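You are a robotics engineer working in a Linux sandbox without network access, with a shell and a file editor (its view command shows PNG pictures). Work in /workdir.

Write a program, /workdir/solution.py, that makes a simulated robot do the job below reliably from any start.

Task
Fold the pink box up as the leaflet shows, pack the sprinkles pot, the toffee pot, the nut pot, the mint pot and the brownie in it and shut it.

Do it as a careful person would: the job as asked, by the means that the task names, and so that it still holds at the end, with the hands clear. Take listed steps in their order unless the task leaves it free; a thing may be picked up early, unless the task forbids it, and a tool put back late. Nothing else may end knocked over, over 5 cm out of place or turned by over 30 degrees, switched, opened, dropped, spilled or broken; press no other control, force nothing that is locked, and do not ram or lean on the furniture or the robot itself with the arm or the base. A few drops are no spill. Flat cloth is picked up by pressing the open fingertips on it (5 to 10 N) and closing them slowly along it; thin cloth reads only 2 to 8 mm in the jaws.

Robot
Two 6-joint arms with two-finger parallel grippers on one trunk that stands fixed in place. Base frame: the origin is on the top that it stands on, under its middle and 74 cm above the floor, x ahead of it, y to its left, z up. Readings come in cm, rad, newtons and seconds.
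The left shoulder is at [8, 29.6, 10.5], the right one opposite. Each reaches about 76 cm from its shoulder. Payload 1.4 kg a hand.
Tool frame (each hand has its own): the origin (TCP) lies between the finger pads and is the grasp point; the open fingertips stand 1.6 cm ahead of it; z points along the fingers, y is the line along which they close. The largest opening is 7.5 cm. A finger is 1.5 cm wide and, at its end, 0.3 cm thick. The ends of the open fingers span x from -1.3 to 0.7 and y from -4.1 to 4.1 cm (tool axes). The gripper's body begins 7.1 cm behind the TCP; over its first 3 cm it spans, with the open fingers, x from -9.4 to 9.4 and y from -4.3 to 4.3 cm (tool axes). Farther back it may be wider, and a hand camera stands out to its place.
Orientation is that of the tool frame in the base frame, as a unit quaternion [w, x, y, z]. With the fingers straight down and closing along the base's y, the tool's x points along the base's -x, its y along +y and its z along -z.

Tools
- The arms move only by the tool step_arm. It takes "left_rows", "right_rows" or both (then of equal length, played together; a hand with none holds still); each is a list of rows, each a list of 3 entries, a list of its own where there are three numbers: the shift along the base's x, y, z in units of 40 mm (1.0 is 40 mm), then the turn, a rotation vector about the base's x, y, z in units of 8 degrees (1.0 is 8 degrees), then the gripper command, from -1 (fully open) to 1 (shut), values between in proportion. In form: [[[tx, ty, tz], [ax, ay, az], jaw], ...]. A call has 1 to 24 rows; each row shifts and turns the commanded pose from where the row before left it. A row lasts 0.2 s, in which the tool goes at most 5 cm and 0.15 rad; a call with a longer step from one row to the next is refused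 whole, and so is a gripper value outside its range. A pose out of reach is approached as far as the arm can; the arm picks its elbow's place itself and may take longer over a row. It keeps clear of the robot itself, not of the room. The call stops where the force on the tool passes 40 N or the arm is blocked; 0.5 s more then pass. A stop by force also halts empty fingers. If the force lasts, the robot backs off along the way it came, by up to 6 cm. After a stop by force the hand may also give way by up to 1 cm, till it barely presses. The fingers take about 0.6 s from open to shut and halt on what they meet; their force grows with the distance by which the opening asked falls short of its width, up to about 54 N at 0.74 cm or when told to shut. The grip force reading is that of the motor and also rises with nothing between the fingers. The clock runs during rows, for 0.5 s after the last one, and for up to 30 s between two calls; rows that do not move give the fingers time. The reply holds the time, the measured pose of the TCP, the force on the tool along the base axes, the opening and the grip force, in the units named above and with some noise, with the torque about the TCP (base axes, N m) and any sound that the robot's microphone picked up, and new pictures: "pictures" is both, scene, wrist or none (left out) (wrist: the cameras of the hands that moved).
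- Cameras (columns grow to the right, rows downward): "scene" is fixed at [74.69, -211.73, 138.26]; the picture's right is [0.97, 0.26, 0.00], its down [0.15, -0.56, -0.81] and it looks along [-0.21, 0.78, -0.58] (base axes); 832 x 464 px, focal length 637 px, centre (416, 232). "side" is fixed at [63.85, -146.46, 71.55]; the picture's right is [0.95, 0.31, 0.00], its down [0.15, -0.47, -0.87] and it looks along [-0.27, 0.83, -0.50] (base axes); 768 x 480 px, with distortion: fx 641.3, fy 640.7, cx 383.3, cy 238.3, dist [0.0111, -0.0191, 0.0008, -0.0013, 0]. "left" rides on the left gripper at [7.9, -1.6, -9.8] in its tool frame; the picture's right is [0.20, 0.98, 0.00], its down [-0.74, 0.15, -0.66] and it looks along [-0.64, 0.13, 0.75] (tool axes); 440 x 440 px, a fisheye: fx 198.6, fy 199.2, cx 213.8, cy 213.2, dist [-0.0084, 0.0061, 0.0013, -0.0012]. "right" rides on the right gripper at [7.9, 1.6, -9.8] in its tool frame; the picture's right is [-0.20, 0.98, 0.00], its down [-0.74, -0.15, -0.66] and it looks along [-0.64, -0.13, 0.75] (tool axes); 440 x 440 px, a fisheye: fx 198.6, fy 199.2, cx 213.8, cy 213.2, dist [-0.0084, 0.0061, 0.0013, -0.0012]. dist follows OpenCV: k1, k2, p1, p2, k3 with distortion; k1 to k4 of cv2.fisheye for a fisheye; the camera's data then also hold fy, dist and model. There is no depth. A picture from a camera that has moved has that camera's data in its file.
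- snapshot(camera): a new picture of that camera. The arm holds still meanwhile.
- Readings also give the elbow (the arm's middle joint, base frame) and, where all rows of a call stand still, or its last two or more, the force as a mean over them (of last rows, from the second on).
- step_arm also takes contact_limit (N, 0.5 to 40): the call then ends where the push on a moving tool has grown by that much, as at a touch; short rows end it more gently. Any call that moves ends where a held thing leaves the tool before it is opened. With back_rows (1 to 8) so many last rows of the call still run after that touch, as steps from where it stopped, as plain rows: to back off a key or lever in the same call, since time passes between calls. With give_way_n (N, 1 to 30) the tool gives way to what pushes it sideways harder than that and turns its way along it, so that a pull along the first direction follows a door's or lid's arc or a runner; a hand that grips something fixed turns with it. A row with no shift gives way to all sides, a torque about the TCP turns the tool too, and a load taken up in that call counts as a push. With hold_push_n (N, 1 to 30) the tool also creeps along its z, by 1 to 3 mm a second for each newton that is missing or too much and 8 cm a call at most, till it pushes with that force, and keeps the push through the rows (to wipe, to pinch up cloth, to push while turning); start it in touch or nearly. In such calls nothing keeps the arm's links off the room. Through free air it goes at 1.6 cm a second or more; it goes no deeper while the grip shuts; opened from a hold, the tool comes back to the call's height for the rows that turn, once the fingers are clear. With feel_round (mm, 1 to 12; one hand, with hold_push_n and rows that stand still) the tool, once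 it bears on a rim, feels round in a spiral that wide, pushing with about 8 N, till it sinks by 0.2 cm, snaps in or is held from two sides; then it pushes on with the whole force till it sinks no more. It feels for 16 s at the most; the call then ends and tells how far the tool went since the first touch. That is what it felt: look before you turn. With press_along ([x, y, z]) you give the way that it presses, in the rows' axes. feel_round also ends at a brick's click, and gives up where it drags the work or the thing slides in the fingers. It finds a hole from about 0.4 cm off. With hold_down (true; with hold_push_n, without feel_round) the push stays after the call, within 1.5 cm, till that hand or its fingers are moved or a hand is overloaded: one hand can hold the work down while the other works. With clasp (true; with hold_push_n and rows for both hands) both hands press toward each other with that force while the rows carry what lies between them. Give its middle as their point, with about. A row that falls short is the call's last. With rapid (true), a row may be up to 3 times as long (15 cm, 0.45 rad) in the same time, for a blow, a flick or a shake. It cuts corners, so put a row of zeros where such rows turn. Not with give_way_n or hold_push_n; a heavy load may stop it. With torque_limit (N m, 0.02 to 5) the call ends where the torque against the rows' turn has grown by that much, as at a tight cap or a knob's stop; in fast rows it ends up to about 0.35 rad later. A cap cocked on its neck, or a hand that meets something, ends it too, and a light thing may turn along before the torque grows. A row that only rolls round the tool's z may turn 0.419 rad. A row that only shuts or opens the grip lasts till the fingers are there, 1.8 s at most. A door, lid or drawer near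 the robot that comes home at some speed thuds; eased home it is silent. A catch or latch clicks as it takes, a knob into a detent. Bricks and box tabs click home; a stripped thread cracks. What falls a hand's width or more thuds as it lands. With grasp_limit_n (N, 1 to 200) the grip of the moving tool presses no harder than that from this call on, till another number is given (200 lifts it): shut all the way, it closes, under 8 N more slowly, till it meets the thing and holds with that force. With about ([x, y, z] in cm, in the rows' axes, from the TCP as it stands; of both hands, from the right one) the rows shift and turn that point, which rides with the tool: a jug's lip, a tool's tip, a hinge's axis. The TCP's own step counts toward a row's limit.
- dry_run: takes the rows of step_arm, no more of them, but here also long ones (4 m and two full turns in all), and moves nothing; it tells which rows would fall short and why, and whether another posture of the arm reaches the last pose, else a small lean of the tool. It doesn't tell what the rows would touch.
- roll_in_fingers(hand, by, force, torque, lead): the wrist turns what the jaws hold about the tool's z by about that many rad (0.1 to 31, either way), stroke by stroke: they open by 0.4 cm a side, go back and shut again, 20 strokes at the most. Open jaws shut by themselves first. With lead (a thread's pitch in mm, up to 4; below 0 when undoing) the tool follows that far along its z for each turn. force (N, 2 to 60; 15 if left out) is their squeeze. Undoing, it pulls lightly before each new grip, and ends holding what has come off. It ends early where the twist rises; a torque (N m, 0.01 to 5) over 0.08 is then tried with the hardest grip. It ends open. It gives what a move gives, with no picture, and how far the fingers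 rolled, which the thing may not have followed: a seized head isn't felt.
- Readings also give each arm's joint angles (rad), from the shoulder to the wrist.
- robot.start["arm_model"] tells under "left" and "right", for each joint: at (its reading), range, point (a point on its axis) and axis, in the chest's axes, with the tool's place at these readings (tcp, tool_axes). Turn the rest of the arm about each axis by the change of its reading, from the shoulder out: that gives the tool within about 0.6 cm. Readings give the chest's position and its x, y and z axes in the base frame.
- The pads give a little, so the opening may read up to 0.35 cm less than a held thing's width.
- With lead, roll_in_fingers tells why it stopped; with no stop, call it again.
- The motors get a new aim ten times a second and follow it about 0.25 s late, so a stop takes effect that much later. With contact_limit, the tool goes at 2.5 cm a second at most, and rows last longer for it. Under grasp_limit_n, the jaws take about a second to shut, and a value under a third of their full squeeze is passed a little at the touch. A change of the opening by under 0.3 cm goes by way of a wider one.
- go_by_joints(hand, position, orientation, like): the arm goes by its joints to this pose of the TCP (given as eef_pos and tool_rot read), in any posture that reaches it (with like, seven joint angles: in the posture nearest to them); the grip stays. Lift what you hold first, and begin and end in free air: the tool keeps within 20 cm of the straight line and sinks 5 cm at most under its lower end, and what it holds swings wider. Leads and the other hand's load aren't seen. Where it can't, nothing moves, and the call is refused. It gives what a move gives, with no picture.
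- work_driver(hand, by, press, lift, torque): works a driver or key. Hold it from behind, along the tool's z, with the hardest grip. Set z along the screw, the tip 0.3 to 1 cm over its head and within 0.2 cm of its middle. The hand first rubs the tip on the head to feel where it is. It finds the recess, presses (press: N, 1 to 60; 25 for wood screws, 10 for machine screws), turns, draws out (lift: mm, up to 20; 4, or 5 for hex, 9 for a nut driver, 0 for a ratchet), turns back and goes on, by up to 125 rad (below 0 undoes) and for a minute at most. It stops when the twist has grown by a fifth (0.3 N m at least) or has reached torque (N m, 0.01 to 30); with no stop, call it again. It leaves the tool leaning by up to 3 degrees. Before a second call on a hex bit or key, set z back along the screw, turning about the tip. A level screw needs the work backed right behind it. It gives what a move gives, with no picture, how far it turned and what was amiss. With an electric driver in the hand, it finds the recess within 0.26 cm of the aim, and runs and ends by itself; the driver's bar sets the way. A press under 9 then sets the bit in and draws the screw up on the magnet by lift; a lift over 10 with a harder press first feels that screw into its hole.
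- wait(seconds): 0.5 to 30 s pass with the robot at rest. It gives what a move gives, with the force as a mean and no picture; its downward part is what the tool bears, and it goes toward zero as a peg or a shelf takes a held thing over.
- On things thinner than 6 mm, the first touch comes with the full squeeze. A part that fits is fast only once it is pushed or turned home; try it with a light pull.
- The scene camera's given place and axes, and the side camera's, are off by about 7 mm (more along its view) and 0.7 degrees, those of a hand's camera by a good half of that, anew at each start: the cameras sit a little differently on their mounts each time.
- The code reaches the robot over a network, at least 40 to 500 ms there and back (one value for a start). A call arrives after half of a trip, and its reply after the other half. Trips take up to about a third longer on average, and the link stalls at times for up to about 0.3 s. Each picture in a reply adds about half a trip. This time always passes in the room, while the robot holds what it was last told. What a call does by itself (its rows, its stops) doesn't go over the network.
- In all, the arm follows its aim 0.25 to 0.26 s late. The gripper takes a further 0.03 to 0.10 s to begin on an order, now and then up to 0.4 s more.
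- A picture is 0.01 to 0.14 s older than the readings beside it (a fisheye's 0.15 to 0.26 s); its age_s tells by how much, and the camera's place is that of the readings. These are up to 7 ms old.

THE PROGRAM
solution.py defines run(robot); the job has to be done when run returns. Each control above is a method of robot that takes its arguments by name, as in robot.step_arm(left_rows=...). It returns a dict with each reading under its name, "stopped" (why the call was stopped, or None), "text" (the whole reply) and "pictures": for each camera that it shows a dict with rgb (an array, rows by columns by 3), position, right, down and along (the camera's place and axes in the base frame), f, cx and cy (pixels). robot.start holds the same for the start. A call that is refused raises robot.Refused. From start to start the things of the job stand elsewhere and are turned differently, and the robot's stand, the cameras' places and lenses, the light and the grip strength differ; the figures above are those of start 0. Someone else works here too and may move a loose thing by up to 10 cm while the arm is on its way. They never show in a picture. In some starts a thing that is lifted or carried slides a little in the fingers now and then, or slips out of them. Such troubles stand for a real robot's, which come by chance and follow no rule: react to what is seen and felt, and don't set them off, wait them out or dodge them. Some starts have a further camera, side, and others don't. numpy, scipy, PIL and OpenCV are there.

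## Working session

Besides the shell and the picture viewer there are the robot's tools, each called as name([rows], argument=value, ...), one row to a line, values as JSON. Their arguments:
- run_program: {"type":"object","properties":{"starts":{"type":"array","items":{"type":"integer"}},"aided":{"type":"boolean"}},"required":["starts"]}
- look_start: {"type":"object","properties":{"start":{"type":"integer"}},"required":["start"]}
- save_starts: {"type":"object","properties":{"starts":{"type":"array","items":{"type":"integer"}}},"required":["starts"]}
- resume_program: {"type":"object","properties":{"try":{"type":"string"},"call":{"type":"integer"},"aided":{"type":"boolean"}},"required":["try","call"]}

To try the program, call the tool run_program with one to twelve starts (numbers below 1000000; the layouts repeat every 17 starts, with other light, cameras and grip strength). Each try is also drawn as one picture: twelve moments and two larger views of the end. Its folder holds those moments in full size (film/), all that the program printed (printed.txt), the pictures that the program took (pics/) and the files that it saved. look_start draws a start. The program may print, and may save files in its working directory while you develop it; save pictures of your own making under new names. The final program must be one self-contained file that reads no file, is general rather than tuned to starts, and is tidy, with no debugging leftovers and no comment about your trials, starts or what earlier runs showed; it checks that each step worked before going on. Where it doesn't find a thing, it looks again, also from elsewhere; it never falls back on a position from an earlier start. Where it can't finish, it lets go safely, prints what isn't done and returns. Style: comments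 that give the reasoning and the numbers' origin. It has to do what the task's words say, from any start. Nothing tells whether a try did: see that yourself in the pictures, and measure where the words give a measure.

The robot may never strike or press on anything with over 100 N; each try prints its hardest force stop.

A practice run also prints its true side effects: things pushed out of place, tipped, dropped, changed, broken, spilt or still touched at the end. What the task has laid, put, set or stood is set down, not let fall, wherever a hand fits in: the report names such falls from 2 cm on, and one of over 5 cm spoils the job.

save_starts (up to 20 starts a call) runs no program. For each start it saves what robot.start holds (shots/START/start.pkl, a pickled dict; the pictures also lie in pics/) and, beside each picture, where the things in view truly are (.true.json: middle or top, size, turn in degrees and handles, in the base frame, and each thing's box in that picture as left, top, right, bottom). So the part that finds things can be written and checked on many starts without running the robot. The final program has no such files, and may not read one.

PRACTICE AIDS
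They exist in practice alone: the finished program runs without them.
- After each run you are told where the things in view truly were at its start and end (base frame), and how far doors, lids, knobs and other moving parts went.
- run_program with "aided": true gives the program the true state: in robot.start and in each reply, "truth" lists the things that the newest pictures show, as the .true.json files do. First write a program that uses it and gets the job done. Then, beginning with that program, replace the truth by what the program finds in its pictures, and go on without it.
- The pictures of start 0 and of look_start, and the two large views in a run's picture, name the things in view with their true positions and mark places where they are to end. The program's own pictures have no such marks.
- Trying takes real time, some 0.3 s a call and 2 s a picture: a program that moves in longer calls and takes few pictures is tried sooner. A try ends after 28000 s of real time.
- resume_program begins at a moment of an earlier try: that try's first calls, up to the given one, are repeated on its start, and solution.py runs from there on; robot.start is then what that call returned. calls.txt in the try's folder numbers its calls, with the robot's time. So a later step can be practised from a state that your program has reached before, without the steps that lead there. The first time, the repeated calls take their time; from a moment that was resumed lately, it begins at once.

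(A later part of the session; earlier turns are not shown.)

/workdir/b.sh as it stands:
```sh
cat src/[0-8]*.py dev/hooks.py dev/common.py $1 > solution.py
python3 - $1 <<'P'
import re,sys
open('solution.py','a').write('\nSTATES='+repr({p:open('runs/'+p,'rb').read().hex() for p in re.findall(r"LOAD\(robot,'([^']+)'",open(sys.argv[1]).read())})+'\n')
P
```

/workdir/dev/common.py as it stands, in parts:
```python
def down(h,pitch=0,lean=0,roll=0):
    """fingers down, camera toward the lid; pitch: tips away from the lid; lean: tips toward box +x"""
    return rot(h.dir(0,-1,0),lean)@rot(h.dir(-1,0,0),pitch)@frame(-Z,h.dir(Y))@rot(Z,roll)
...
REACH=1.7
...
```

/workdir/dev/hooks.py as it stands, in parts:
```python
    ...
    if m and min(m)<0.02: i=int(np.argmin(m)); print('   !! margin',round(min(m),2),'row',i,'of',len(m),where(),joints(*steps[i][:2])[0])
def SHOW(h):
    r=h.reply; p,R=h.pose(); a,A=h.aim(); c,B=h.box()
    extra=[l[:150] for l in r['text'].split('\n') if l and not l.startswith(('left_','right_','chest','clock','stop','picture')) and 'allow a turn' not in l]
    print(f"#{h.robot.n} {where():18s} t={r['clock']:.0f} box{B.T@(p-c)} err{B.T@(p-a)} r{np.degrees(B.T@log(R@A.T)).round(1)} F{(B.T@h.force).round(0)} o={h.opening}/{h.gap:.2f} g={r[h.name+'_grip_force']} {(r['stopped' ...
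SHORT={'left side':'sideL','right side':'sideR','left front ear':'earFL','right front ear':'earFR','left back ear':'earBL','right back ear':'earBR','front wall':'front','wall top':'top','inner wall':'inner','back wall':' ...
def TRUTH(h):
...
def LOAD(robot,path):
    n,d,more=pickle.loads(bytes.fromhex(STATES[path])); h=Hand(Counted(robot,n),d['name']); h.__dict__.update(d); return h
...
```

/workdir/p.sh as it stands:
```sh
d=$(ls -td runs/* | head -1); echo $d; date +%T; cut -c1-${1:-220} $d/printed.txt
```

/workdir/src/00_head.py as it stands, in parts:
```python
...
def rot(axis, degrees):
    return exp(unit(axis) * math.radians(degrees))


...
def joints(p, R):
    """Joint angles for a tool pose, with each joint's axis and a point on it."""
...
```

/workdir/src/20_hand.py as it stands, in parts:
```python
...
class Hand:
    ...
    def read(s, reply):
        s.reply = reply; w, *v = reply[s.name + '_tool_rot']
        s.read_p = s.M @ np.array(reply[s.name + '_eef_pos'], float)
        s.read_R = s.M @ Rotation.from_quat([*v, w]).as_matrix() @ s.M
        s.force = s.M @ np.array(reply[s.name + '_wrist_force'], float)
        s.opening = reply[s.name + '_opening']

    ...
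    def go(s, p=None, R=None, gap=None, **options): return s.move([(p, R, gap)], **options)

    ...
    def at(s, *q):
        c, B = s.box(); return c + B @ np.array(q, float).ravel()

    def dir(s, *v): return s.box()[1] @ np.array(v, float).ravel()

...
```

resume_program(try="016_start3", call=16, aided=true)

```text
start 3: the program ran to its end; ended at 53 s after 16 calls; force stops 0; side effects: none; picture: runs/018_start3/film.png
truly, at the start (base frame, cm): pink box middle [28.0, -39.6, 0.2], turned 65.0 degrees; sprinkles pot middle [63.9, -45.2, 1.4], turned -133.0 degrees; pink box inside top [27.8, -39.6, 0.3], turned 65.0 degrees; toffee pot middle [25.9, -4.9, 1.4], turned -165.0 degrees; nut pot middle [50.9, -29.2, 1.4], turned 129.0 degrees; mint pot middle [53.1, -51.7, 1.4], turned 152.0 degrees; brownie middle [54.9, -60.0, 1.2], turned -46.0 degrees; pink box left side middle [23.2, -49.8, 0.2], turned to 0.0 degrees (shut 90.0, open 0.0); pink box left back ear middle [12.6, -44.8, 0.2], turned to 0.0 degrees (shut 90.0, open 0.0); black shaft seal middle [28.3, 15.6, 0.7], turned -43.0 degrees; pink box left front ear middle [33.8, -54.8, 0.2], turned to -0.0 degrees (shut 90.0, open 0.0); pink box back wall middle [17.4, -34.6, 0.2], turned to -0.0 degrees (shut 90.0, open 0.0); pink box left lid wing middle [2.6, -39.0, 0.2], turned to 0.0 degrees (shut 90.0, open 0.0); pink box front wall middle [38.6, -44.6, 0.2], turned to -0.0 degrees (shut 90.0, open 0.0); pink box lid middle [7.2, -29.9, 0.2], turned to 0.0 degrees (shut 90.0, open 0.0); pink box wall top middle [41.2, -45.9, 0.2], turned to -0.0 degrees (shut 90.0, open 0.0)
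truly, at the end (base frame, cm): pink box middle [28.2, -39.5, 0.2], turned 65.0 degrees; sprinkles pot middle [63.9, -45.2, 1.4], turned -133.0 degrees; pink box inside top [28.1, -39.4, 0.3], turned 65.0 degrees; toffee pot middle [25.9, -4.9, 1.4], turned -165.0 degrees; nut pot middle [50.9, -29.2, 1.4], turned 129.0 degrees; mint pot middle [53.1, -51.7, 1.4], turned 152.0 degrees; brownie middle [54.9, -60.0, 1.2], turned -46.0 degrees; pink box right side middle [33.0, -29.3, 0.2], turned to 0.2 degrees (shut 90.0, open 0.0); pink box right front ear middle [43.6, -34.3, 0.2], turned to 0.0 degrees (shut 90.0, open 0.0); pink box front wall middle [38.9, -44.5, 0.2], turned to 0.0 degrees (shut 90.0, open 0.0); pink box wall top middle [41.5, -45.7, 0.2], turned to -0.0 degrees (shut 90.0, open 0.0); pink box right back ear middle [22.4, -24.4, 0.2], turned to 0.1 degrees (shut 90.0, open 0.0); pink box back wall middle [17.6, -34.5, 0.2], turned to 0.0 degrees (shut 90.0, open 0.0); pink box inner wall middle [44.1, -46.9, 0.2], turned to -0.0 degrees (shut 90.0, open 0.0); pink box left side middle [23.5, -49.7, 0.2], turned to -0.0 degrees (shut 90.0, open 0.0); black shaft seal middle [28.3, 15.6, 0.7], turned -43.0 degrees
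truly, parts that move: pink box left side turns from 90 (shut) to 0 (open) degrees: 0 at the start, 0 to 0 on the way, -0 at the end; pink box left back ear turns from 90 (shut) to 0 (open) degrees: 0 at the start, 0 to 0 on the way, 0 at the end; pink box left front ear turns from 90 (shut) to 0 (open) degrees: -0 at the start, -0 to -0 on the way, -0 at the end; pink box back wall turns from 90 (shut) to 0 (open) degrees: -0 at the start, -0 to 0.1 on the way, 0 at the end; pink box left lid wing turns from 90 (shut) to 0 (open) degrees: 0 at the start, 0 to 0 on the way, 0 at the end; pink box front wall turns from 90 (shut) to 0 (open) degrees: -0 at the start, -0 to -0 on the way, 0 at the end; pink box lid turns from 90 (shut) to 0 (open) degrees: 0 at the start, 0 to 0 on the way, 0 at the end; pink box wall top turns from 90 (shut) to 0 (open) degrees: -0 at the start, -0 to -0 on the way, -0 at the end
 d[-0.8  0.4 -0.1][0.24 0.08 0.24] tcp[10.71 -1.49  2.43] box[ 28.93 -39.15] 65.3 sideR=8.4~1.1 | T: BOX [28.0, -39.6, 0.2] 65.0 tilt 0, sideR=8.5
        tips [ 8.09 -2.09  0.59] [13.61 -2.13  1.11] lean 5.3
#24 pinch:545          t=38 box[10.06 -1.64  2.28] err[ 0.26 -0.3   0.43] r[-0.5 -0.7 -1.4] F[-0.  4. 23.] o=4.33/4.39 g=0.0  
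#24    fit 165/177 d[-0.7 -0.  -0.3][0.07 0.07 0.16] tcp[10.08 -1.64  2.56] box[ 28.93 -39.15] 65.3 sideR=0.6~1.8 | T: BOX [28.1, -39.6, 0.2] 65.0 tilt 0
        tips [ 8.29 -2.21  0.55] [12.52 -2.32  1.48] lean 12.5
#25 pinch:545          t=41 box[ 9.81 -1.69  2.67] err[ 0.22 -0.35  0.51] r[-0.3 -1.  -1.7] F[-4.  4. 19.] o=3.98/3.93 g=0.0  
#25    fit 161/175 d[-0.4  0.6 -0.7][-0.08  0.08  0.08] tcp[ 9.55 -1.66  2.81] box[ 28.93 -39.15] 65.3 sideR=0.4~1.4 | T: BOX [28.2, -39.5, 0.2] 65.0 tilt 0
        tips [ 8.24 -2.22  0.61] [11.95 -2.36  2.04] lean 21.0
#26 pinch:545          t=43 box[ 9.51 -1.7   2.89] err[ 0.29 -0.36  0.48] r[ 0.  -0.9 -1.8] F[-5.  3. 18.] o=3.98/3.89 g=0.1  
#26    fit 173/190 d[-0.2  0.6 -0.8][-0.1   0.03  0.07] tcp[ 9.21 -1.72  2.98] box[ 28.93 -39.15] 65.3 sideR=0.1~1.0 | T: BOX [28.2, -39.5, 0.2] 65.0 tilt 0
        tips [ 8.21 -2.26  0.62] [11.69 -2.42  2.54] lean 28.9
#27 pinch:545          t=45 box[ 9.2  -1.8   3.08] err[ 0.38 -0.47  0.48] r[ 0.1 -1.4 -1.5] F[-3.  2. 11.] o=3.9/3.84 g=0.1  
#27    fit 158/186 d[-0.1  0.4 -0.9][-0.22  0.14  0.06] tcp[ 8.77 -1.71  3.13] box[ 28.93 -39.15] 65.3 sideR=0.4~0.9 | T: BOX [28.3, -39.5, 0.2] 65.0 tilt 0
        tips [ 8.18 -2.27  0.68] [11.26 -2.4   3.06] lean 37.7
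#28 pinch:545          t=47 box[ 8.79 -1.83  3.18] err[ 0.39 -0.5   0.45] r[-0.1 -1.5 -1.2] F[1. 1. 5.] o=3.81/3.80 g=0.0  
#28    fit 151/174 d[-0.   0.1 -0.6][-0.25  0.25 -0.02] tcp[ 8.41 -1.62  3.16] box[ 28.93 -39.15] 65.3 sideR=0.3~0.8 | T: BOX [28.3, -39.5, 0.2] 65.0 tilt 0
        tips [ 8.23 -2.2   0.68] [10.86 -2.29  3.44] lean 46.2
#29 pinch:546          t=49 box[ 9.27 -1.81  3.88] err[ 0.87 -0.45  1.15] r[-0.1 -4.1 -0.5] F[-0.  1. 10.] o=5.94/6.00 g=0.1  
#30 pinch:546          t=50 box[ 8.71 -1.74  4.24] err[ 0.32 -0.37  0.  ] r[-0.1 -1.2 -0.8] F[ 0. -1. -2.] o=6.01/6.00 g=0.1  
#31 run:551            t=52 box[ 6.58 -2.67  6.91] err[ 0.57 -0.65 -0.09] r[-1.4 -1.4  0.3] F[-1.  2. -1.] o=6.01/6.00 g=0.0  
#32    fit 217/277 d[ 0.   0.1 -0.4][-0.2   0.12  0.01] tcp[ 5.94 -2.29  6.93] box[ 29.16 -39.01] 65.6 sideR=24.6~14.4 | T: BOX [28.2, -39.5, 0.2] 65.0 tilt 0
=== saved a at call 32
```

```bash
cd /workdir && sh p.sh 200 | head -14
```

```text
runs/018_start3
18:41:05
#17 pinch:536          t=28 box[10.65 -1.13  5.85] err[-0.14  0.31  0.06] r[ 0.9 -0.1  1.4] F[ 0. -0.  0.] o=7.5/7.45 g=0.0  
#18 pinch:536          t=30 box[10.7  -1.09  2.9 ] err[-0.09  0.35  0.1 ] r[0.7 0.  0.6] F[-0.  0.  1.] o=7.5/7.45 g=0.0  
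#19 pinch:536          t=31 box[10.89 -1.57  2.7 ] err[ 0.1  -0.13 -0.1 ] r[-0.3  0.   0.1] F[-1. -2. -0.] o=7.5/7.45 g=0.1  
#20    fit 229/260 d[-0.   0.2 -0.2][0.1  0.01 0.01] tcp[10.93 -1.59  2.72] box[ 28.93 -39.15] 65.3  | T: BOX [28.0, -39.6, 0.2] 65.0 tilt 0
#21 pinch:537          t=33 box[10.78 -1.31  1.67] err[-0.01  0.03  0.57] r[-0.3  0.1  0.2] F[-3.  4. 30.] o=7.45/7.45 g=0.1  
#22 pinch:538          t=34 box[11.06 -1.41  1.59] err[ 0.57 -0.07  0.48] r[-0.5 -1.5 -0. ] F[-1.  6. 24.] o=6.21/6.15 g=2.4  
#23 pinch:545          t=36 box[10.53 -1.49  2.05] err[ 0.76 -0.15  0.56] r[-0.4 -1.8 -0.4] F[ 3.  6. 22.] o=5.54/5.27 g=13.3  
#23    fit 167/202 d[-0.8  0.4 -0.1][0.24 0.08 0.24] tcp[10.71 -1.49  2.43] box[ 28.93 -39.15] 65.3 sideR=8.4~1.1 | T: BOX [28.0, -39.6, 0.2] 65.0 tilt 0, sideR=8.5
        tips [ 8.09 -2.09  0.59] [13.61 -2.13  1.11] lean 5.3
#24 pinch:545          t=38 box[10.06 -1.64  2.28] err[ 0.26 -0.3   0.43] r[-0.5 -0.7 -1.4] F[-0.  4. 23.] o=4.33/4.39 g=0.0  
#24    fit 165/177 d[-0.7 -0.  -0.3][0.07 0.07 0.16] tcp[10.08 -1.64  2.56] box[ 28.93 -39.15] 65.3 sideR=0.6~1.8 | T: BOX [28.1, -39.6, 0.2] 65.0 tilt 0
        tips [ 8.29 -2.21  0.55] [12.52 -2.32  1.48] lean 12.5
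```

```bash
cd /workdir && python3 - <<'E'
s=open('dev/hooks.py').read()
s=s.replace("def SHOW(h):\n","LOG=[]\ndef SHOW(h):\n    LOG.append((h.cmd,h.read_p,h.read_R,h.force,h.M[1,1]*h.M@np.array(h.reply[h.name+'_torque']),h.reply['stopped']))\n    if type(h.robot.robot).__name__!='Mock': pickle.dump(LOG,open('moves.pkl','wb'))\n")
open('dev/hooks.py','w').write(s)
E
cat > dev/e4.py <<'E'
def run(robot):
    h=LOAD(robot,'016_start3/state_cal.pkl')
    for y,pi in ((0,0),(-6,20)):
        R=down(h,pi); p=h.at(0,y,0.3+.45*math.sin(math.radians(pi)))-REACH*R[:,2]
        h.go(p+2*Z,R,0); h.go(p-0.8*Z,speed=0.6)
        for d in ((.5,0),(1,0),(1.5,0),(2,0),(0,0),(-1,0),(-2,0),(0,0),(0,1),(0,2),(0,3),(0,0),(0,-1),(0,-2),(0,0)):
            h.go(p-0.8*Z+h.dir(*d,0),speed=1,rest=1)
        h.go(None,R@rot(Z,8),rest=1);h.go(None,R@rot(Z,-8),rest=1)
        h.go(p+2*Z,R,0)
E
sh b.sh dev/e4.py; cat > dev/t7.py <<'E'
import pickle,sys
exec(open('src/00_head.py').read()); np.set_printoptions(precision=2,suppress=True,linewidth=200)
L=pickle.load(open(sys.argv[1]+'/moves.pkl','rb')); D=[];T=[]
for cmd,p,R,F,M,st in L:
    if st: continue
    q,A,P=joints(p,R); qc=joints(*cmd)[0]
    A=A.copy(); A[4]*=-1 if 0 else 1
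    tau=np.array([A[j]@(M+np.cross((p-P[j])/100,F)) for j in range(6)]); D.append(q-qc); T.append(tau)
    print(np.degrees(q-qc),tau,F)
D=np.array(D);T=np.array(T)
for j in range(6):
    c=np.polyfit(D[:,j],T[:,j],1); print(j+1,c,np.std(T[:,j]-np.polyval(c,D[:,j])),np.polyfit(T[:,j],D[:,j],1)[0]**-1)
E
```

```text
(no output)
```

resume_program(try="016_start3", call=16, aided=true)

```text
start 3: the program ran to its end; ended at 77 s after 40 calls; force stops 0; side effects: none; picture: runs/019_start3/film.png
truly, at the start (base frame, cm): pink box middle [28.0, -39.6, 0.2], turned 65.0 degrees; sprinkles pot middle [63.9, -45.2, 1.4], turned -133.0 degrees; pink box inside top [27.8, -39.6, 0.3], turned 65.0 degrees; toffee pot middle [25.9, -4.9, 1.4], turned -165.0 degrees; nut pot middle [50.9, -29.2, 1.4], turned 129.0 degrees; mint pot middle [53.1, -51.7, 1.4], turned 152.0 degrees; brownie middle [54.9, -60.0, 1.2], turned -46.0 degrees; pink box left side middle [23.2, -49.8, 0.2], turned to 0.0 degrees (shut 90.0, open 0.0); pink box left back ear middle [12.6, -44.8, 0.2], turned to 0.0 degrees (shut 90.0, open 0.0); black shaft seal middle [28.3, 15.6, 0.7], turned -43.0 degrees; pink box left front ear middle [33.8, -54.8, 0.2], turned to -0.0 degrees (shut 90.0, open 0.0); pink box back wall middle [17.4, -34.6, 0.2], turned to -0.0 degrees (shut 90.0, open 0.0); pink box left lid wing middle [2.6, -39.0, 0.2], turned to 0.0 degrees (shut 90.0, open 0.0); pink box front wall middle [38.6, -44.6, 0.2], turned to -0.0 degrees (shut 90.0, open 0.0); pink box lid middle [7.2, -29.9, 0.2], turned to 0.0 degrees (shut 90.0, open 0.0); pink box wall top middle [41.2, -45.9, 0.2], turned to -0.0 degrees (shut 90.0, open 0.0)
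truly, at the end (base frame, cm): pink box middle [28.0, -39.7, 0.2], turned 65.0 degrees; sprinkles pot middle [63.9, -45.2, 1.4], turned -133.0 degrees; pink box inside top [27.9, -39.6, 0.3], turned 65.0 degrees; toffee pot middle [25.9, -4.9, 1.4], turned -165.0 degrees; nut pot middle [50.9, -29.2, 1.4], turned 129.0 degrees; mint pot middle [53.1, -51.7, 1.4], turned 152.0 degrees; brownie middle [54.9, -60.0, 1.2], turned -46.0 degrees; pink box front wall middle [38.6, -44.7, 0.2], turned to 0.0 degrees (shut 90.0, open 0.0); pink box wall top middle [41.2, -45.9, 0.2], turned to -0.0 degrees (shut 90.0, open 0.0); pink box inner wall middle [43.8, -47.1, 0.2], turned to -0.0 degrees (shut 90.0, open 0.0); pink box left side middle [23.2, -49.8, 0.2], turned to 0.0 degrees (shut 90.0, open 0.0); pink box right side middle [32.8, -29.5, 0.2], turned to 0.0 degrees (shut 90.0, open 0.0); pink box left front ear middle [33.9, -54.8, 0.2], turned to 0.0 degrees (shut 90.0, open 0.0); pink box right front ear middle [43.4, -34.5, 0.2], turned to 0.0 degrees (shut 90.0, open 0.0); pink box back wall middle [17.4, -34.7, 0.2], turned to 0.0 degrees (shut 90.0, open 0.0); black shaft seal middle [28.3, 15.6, 0.7], turned -43.0 degrees
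truly, parts that move: pink box left side turns from 90 (shut) to 0 (open) degrees: 0 at the start, 0 to 0 on the way, 0 at the end; pink box left back ear turns from 90 (shut) to 0 (open) degrees: 0 at the start, 0 to 0 on the way, 0 at the end; pink box left front ear turns from 90 (shut) to 0 (open) degrees: -0 at the start, -0 to -0 on the way, 0 at the end; pink box back wall turns from 90 (shut) to 0 (open) degrees: -0 at the start, -0 to 0.1 on the way, 0 at the end; pink box left lid wing turns from 90 (shut) to 0 (open) degrees: 0 at the start, 0 to 0 on the way, 0 at the end; pink box front wall turns from 90 (shut) to 0 (open) degrees: -0 at the start, -0 to -0 on the way, 0 at the end; pink box lid turns from 90 (shut) to 0 (open) degrees: 0 at the start, 0 to 0 on the way, 0 at the end; pink box wall top turns from 90 (shut) to 0 (open) degrees: -0 at the start, -0 to -0 on the way, -0 at the end
0 g=43.8  
#37 run:554            t=53 box[-0.12 -4.69  3.96] err[-0.12  0.75 -0.1 ] r[2.  0.2 0.5] F[ 1. -3.  1.] o=0.0/0.00 g=43.7  
#38 run:554            t=55 box[-0.03 -4.9   1.81] err[-0.03  0.54  0.55] r[1.  0.2 0.5] F[-1.  5. 26.] o=0.0/0.00 g=44.0  
#39 run:556            t=56 box[ 0.14 -4.9   1.73] err[-0.36  0.54  0.47] r[1.1 1.1 0.6] F[-2.  5. 24.] o=0.0/0.00 g=43.1  
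#40 run:556            t=57 box[ 0.23 -4.89  1.75] err[-0.77  0.55  0.49] r[0.9 2.4 0.7] F[-2.  5. 23.] o=0.0/0.00 g=43.9  
#41 run:556            t=58 box[ 0.31 -4.91  1.77] err[-1.2   0.53  0.51] r[0.8 3.6 0.7] F[-3.  5. 22.] o=0.0/0.00 g=44.3  
#42 run:556            t=59 box[ 0.4  -4.96  1.83] err[-1.6   0.48  0.57] r[0.8 5.1 0.7] F[-6.  4. 25.] o=0.0/0.00 g=43.6  
#43 run:556            t=60 box[-0.07 -4.93  1.78] err[-0.07  0.51  0.53] r[ 0.7  0.8 -0.7] F[ 0.  4. 25.] o=0.0/0.00 g=43.8  
#44 run:556            t=62 box[-0.28 -4.89  1.74] err[0.72 0.55 0.48] r[ 0.7 -1.8 -0.8] F[ 2.  6. 26.] o=0.0/0.00 g=43.8  
#45 run:556            t=63 box[-0.42 -4.92  1.83] err[1.58 0.52 0.57] r[ 1.  -4.6 -0.7] F[ 4.  7. 22.] o=0.0/0.00 g=43.6  
#46 run:556            t=64 box[ 0.01 -4.93  1.77] err[0.01 0.51 0.51] r[ 1.  -0.2  0.8] F[-1.  6. 23.] o=0.0/0.00 g=43.6  
#47 run:556            t=66 box[ 0.07 -4.85  1.91] err[ 0.06 -0.41  0.65] r[-1.1 -0.1  0.6] F[-0.  3. 23.] o=0.0/0.00 g=43.5  
#48 run:556            t=67 box[ 0.09 -4.77  1.96] err[ 0.09 -1.33  0.7 ] r[-2.9 -0.1  0.7] F[-1.  0. 17.] o=0.0/0.00 g=44.0  
#49 run:556            t=68 box[ 0.09 -4.58  2.01] err[ 0.09 -2.14  0.75] r[-4.9  0.   0.6] F[-0. -3.  8.] o=0.0/0.00 g=44.4  
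#50 run:556            t=70 box[-0.02 -4.9   1.71] err[-0.02  0.54  0.45] r[0.9 0.3 0.5] F[-1.  7. 23.] o=0.0/0.00 g=43.9  
#51 run:556            t=70 box[ 0.01 -5.    1.69] err[0.01 1.44 0.43] r[3.  0.4 0.6] F[ 0.  6. 27.] o=0.0/0.00 g=43.8  
#52 run:556            t=72 box[-0.08 -5.12  1.65] err[-0.08  2.32  0.39] r[4.9 0.5 0.5] F[-0.  9. 30.] o=0.0/0.00 g=44.4  
#53 run:556            t=73 box[ 0.02 -4.95  1.8 ] err[0.02 0.49 0.54] r[1.1 0.3 0.6] F[-0.  4. 26.] o=0.0/0.00 g=43.8  
#54 run:557            t=74 box[-0.15 -5.01  1.79] err[-0.15  0.46  0.52] r[0.8 0.8 1.1] F[-0.  7. 23.] o=0.0/0.00 g=44.0  
#55 run:557            t=76 box[ 0.11 -5.03  1.85] err[0.1  0.46 0.57] r[ 0.5 -0.1 -1. ] F[ 0.  4. 25.] o=0.0/0.00 g=44.3  
#56 run:558            t=77 box[-0.11 -5.75  3.9 ] err[-0.11 -0.31 -0.16] r[-0.5  0.9  0.8] F[ 1. -1. -1.] o=0.0/0.00 g=44.1
```

```bash
cd /workdir && sh p.sh 130 | head -22; python3 dev/t7.py $(ls -td runs/* | head -1) | tail -28
```

```text
runs/019_start3
18:43:26
#17 run:554            t=28 box[-0.21  0.13  4.19] err[-0.21  0.15  0.19] r[0.2 0.5 0.3] F[ 0. -0.  0.] o=0.0/0.00 g=43.8  
#18 run:554            t=30 box[-0.2   0.37  1.89] err[-0.2   0.4   0.68] r[0.6 0.5 0.3] F[ 0. -3. 23.] o=0.0/0.00 g=43.7  
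#19 run:556            t=31 box[-0.01  0.38  1.86] err[-0.51  0.41  0.66] r[0.8 1.3 0.7] F[-3. -2. 22.] o=0.0/0.00 g=43.5  
#20 run:556            t=32 box[0.05 0.31 1.89] err[-0.95  0.34  0.69] r[0.6 2.5 0.9] F[-3. -2. 21.] o=0.0/0.00 g=44.2  
#21 run:556            t=33 box[0.11 0.39 1.85] err[-1.39  0.41  0.65] r[0.8 3.9 1.3] F[-4. -4. 23.] o=0.0/0.00 g=43.6  
#22 run:556            t=34 box[0.21 0.32 1.88] err[-1.8   0.34  0.67] r[0.5 5.1 1.9] F[-7. -4. 22.] o=0.0/0.00 g=43.8  
#23 run:556            t=35 box[-0.18  0.35  1.88] err[-0.18  0.37  0.68] r[ 0.5  0.9 -0. ] F[ 0. -2. 22.] o=0.0/0.00 g=44.0  
#24 run:556            t=37 box[-0.44  0.38  1.92] err[0.56 0.41 0.71] r[ 0.6 -1.6 -0.8] F[ 2. -2. 22.] o=0.0/0.00 g=43.8  
#25 run:556            t=38 box[-0.55  0.37  1.89] err[1.45 0.4  0.69] r[ 0.6 -4.1 -1.5] F[ 6. -3. 22.] o=0.0/0.00 g=43.7  
#26 run:556            t=39 box[-0.14  0.38  1.9 ] err[-0.14  0.4   0.7 ] r[ 0.7 -0.1  0.2] F[-1. -3. 24.] o=0.0/0.00 g=44.1  
#27 run:556            t=41 box[-0.12  0.67  1.82] err[-0.12 -0.3   0.62] r[-0.9  0.   0.2] F[-1. -4. 24.] o=0.0/0.00 g=43.8  
#28 run:556            t=42 box[-0.08  0.87  1.77] err[-0.08 -1.1   0.57] r[-2.7 -0.1  0.3] F[-2. -5. 25.] o=0.0/0.00 g=43.7  
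#29 run:556            t=43 box[-0.05  1.12  1.63] err[-0.05 -1.86  0.42] r[-4.4  0.1  0.4] F[-2. -5. 25.] o=0.0/0.00 g=43.8  
#30 run:556            t=44 box[-0.15  0.39  1.88] err[-0.15  0.41  0.68] r[0.7 0.4 0.3] F[ 0. -2. 25.] o=0.0/0.00 g=43.4  
#31 run:556            t=46 box[-0.12  0.23  1.9 ] err[-0.12  1.25  0.7 ] r[2.8 0.5 0.3] F[-1.  0. 23.] o=0.0/0.00 g=44.0  
#32 run:556            t=47 box[-0.17  0.09  1.96] err[-0.17  2.11  0.76] r[4.9 0.5 0.4] F[-1.  2. 19.] o=0.0/0.00 g=43.2  
#33 run:556            t=48 box[-0.16  0.45  1.87] err[-0.16  0.47  0.67] r[1.2 0.5 0.3] F[-0. -4. 23.] o=0.0/0.00 g=43.8  
#34 run:557            t=49 box[-0.26  0.36  1.91] err[-0.27  0.42  0.71] r[0.4 0.1 1.7] F[-1. -1. 24.] o=0.0/0.00 g=44.1  
#35 run:557            t=51 box[-0.1   0.42  1.89] err[-0.1   0.5   0.68] r[ 0.8  0.7 -1.2] F[ 0. -3. 23.] o=0.0/0.00 g=43.5  
#36 run:558            t=52 box[-0.17 -0.19  3.75] err[-0.17 -0.16 -0.25] r[-0.4  0.5  1.2] F[ 0.  1. -1.] o=0.0/0.00 g=43.8  
[ 0.04 -0.87 -0.51  2.26  0.63  1.21] [-0.14 -5.27 -4.97  0.58  0.23  0.1 ] [ 2.6 -1.1 23.1]
[ 0.09  0.14  0.38 -0.94  0.48 -1.07] [ 0.09  0.35  0.64  0.22 -0.02 -0.03] [-1.1  0.7 -1.3]
[-0.13  0.19 -0.25  2.11 -0.1  -0.63] [ 0.21 -0.26 -0.93 -0.56 -0.11  0.01] [ 2.6 -0.4  0.6]
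[ 0.04 -0.9  -0.61  2.52 -0.02 -0.47] [-0.21 -6.37 -4.63  0.62  0.29 -0.12] [-5.1  1.3 25.8]
[-0.04 -0.77 -0.57  2.46  0.79 -0.99] [-0.4  -5.9  -4.18  0.66  0.42 -0.17] [-5.3  0.6 24. ]
[-0.1  -0.89 -0.44  2.41  1.91 -1.55] [-0.55 -5.63 -3.84  0.78  0.61 -0.23] [-5.8  0.2 23.2]
[-0.19 -0.95 -0.38  2.41  3.04 -2.03] [-0.87 -5.41 -3.58  0.79  0.88 -0.29] [-6.3 -0.8 22.2]
[-0.11 -0.88 -0.53  2.6   4.45 -2.48] [-1.57 -6.24 -4.62  0.53  1.47 -0.47] [-6.1 -3.6 25.1]
[ 0.4  -1.02 -0.38  2.18  1.08  0.8 ] [-0.04 -6.22 -4.73  0.44  0.22  0.02] [-4.   1.9 25.1]
[ 0.42 -1.08 -0.18  1.97 -1.28  1.75] [ 0.59 -6.26 -4.48  0.66 -0.38  0.21] [-4.1  4.5 25.6]
[ 0.42 -0.9  -0.53  2.38 -3.97  2.59] [ 1.14 -5.36 -3.32  1.01 -0.92  0.32] [-4.2  6.5 22.5]
[-0.1  -0.81 -0.62  2.42 -0.52 -0.78] [-0.21 -5.75 -3.93  0.72  0.21 -0.12] [-5.6  1.4 23.4]
[ 0.   -0.71 -0.73  0.31 -0.3  -0.57] [-0.   -5.67 -4.68  0.03  0.1  -0.08] [-3.2  1.2 22.6]
[ 0.03 -0.29 -0.89 -1.85 -0.2  -0.65] [-0.21 -4.42 -4.4  -0.7   0.2  -0.13] [-0.7 -0.8 16.6]
[ 0.07 -0.14 -0.63 -4.29  0.03 -0.61] [-0.07 -2.43 -3.44 -1.29  0.09 -0.05] [ 3.  -1.7  7.8]
[ 0.14 -0.84 -0.45  2.26  0.13 -0.38] [-0.11 -5.47 -3.33  1.04  0.2  -0.07] [-6.6  2.4 22.9]
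[ 0.3  -1.02 -0.45  4.52  0.19 -0.37] [ 0.2  -6.64 -4.55  0.89  0.04 -0.06] [-5.1  2.8 26.9]
[ 0.2  -1.21 -0.33  6.53  0.19 -0.35] [ 0.02 -7.27 -4.    1.87  0.12 -0.05] [-8.3  3.7 30.3]
[ 0.21 -0.72 -0.83  2.66  0.13 -0.43] [-0.1  -6.49 -5.    0.36  0.21 -0.08] [-4.2  1.4 25.9]
[ 0.12 -0.8  -0.64  2.31  0.39 -1.19] [ 0.07 -5.45 -3.24  1.09  0.04 -0.11] [-6.5  2.9 22.7]
[ 0.22 -1.09 -0.4   2.07  0.25  1.22] [ 0.11 -6.21 -4.81  0.31  0.14  0.02] [-3.5  2.1 24.6]
[ 0.22  0.41  0.04 -0.89  0.61 -0.86] [ 0.21  0.28  0.12 -0.13 -0.08 -0.02] [ 0.7  0.3 -1.3]
1 [116.5   -0.19] 0.39925914912461474 230.83080634286657
2 [263.14  -1.58] 0.8500839804440392 335.11923077715994
3 [276.17  -1.64] 0.9241345640102079 422.7252315201818
4 [15.06  0.02] 0.28430663491958824 19.617874632720426
5 [16.25  0.09] 0.15606747924969308 17.992841376483657
6 [ 7.3  -0.02] 0.054339322517696534 8.473459682452365
```

```bash
cd /workdir && ls && ls src dev runs && cat b.sh p.sh
```

```text
b.sh
dev
log.pkl
p.sh
pics
runs
shots
solution.py
src
start0
dev:
cam.py
card.py
common.py
dbg.py
e1.py
e2.py
e3.py
e4.py
hooks.py
kin.py
lib0.py
mock.py
mont.py
rect.py
t1.py
t2.py
t3.py
t4.py
t5.py
t6.py
t7.py
vis.py

runs:
003_start8
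004_start8
005_start6
005_start8
006_start8
007_start8
008_start3
009_start3
010_start3
011_start3
012_start8
013_start16
013_start8
013_start9
014_start3
014_start8
015_start3
016_start3
017_start3
018_start3
019_start3

src:
00_head.py
10_vision.py
20_hand.py
cat src/[0-8]*.py dev/hooks.py dev/common.py $1 > solution.py
python3 - $1 <<'P'
import re,sys
open('solution.py','a').write('\nSTATES='+repr({p:open('runs/'+p,'rb').read().hex() for p in re.findall(r"LOAD\(robot,'([^']+)'",open(sys.argv[1]).read())})+'\n')
P
d=$(ls -td runs/* | head -1); echo $d; date +%T; cut -c1-${1:-220} $d/printed.txt
```

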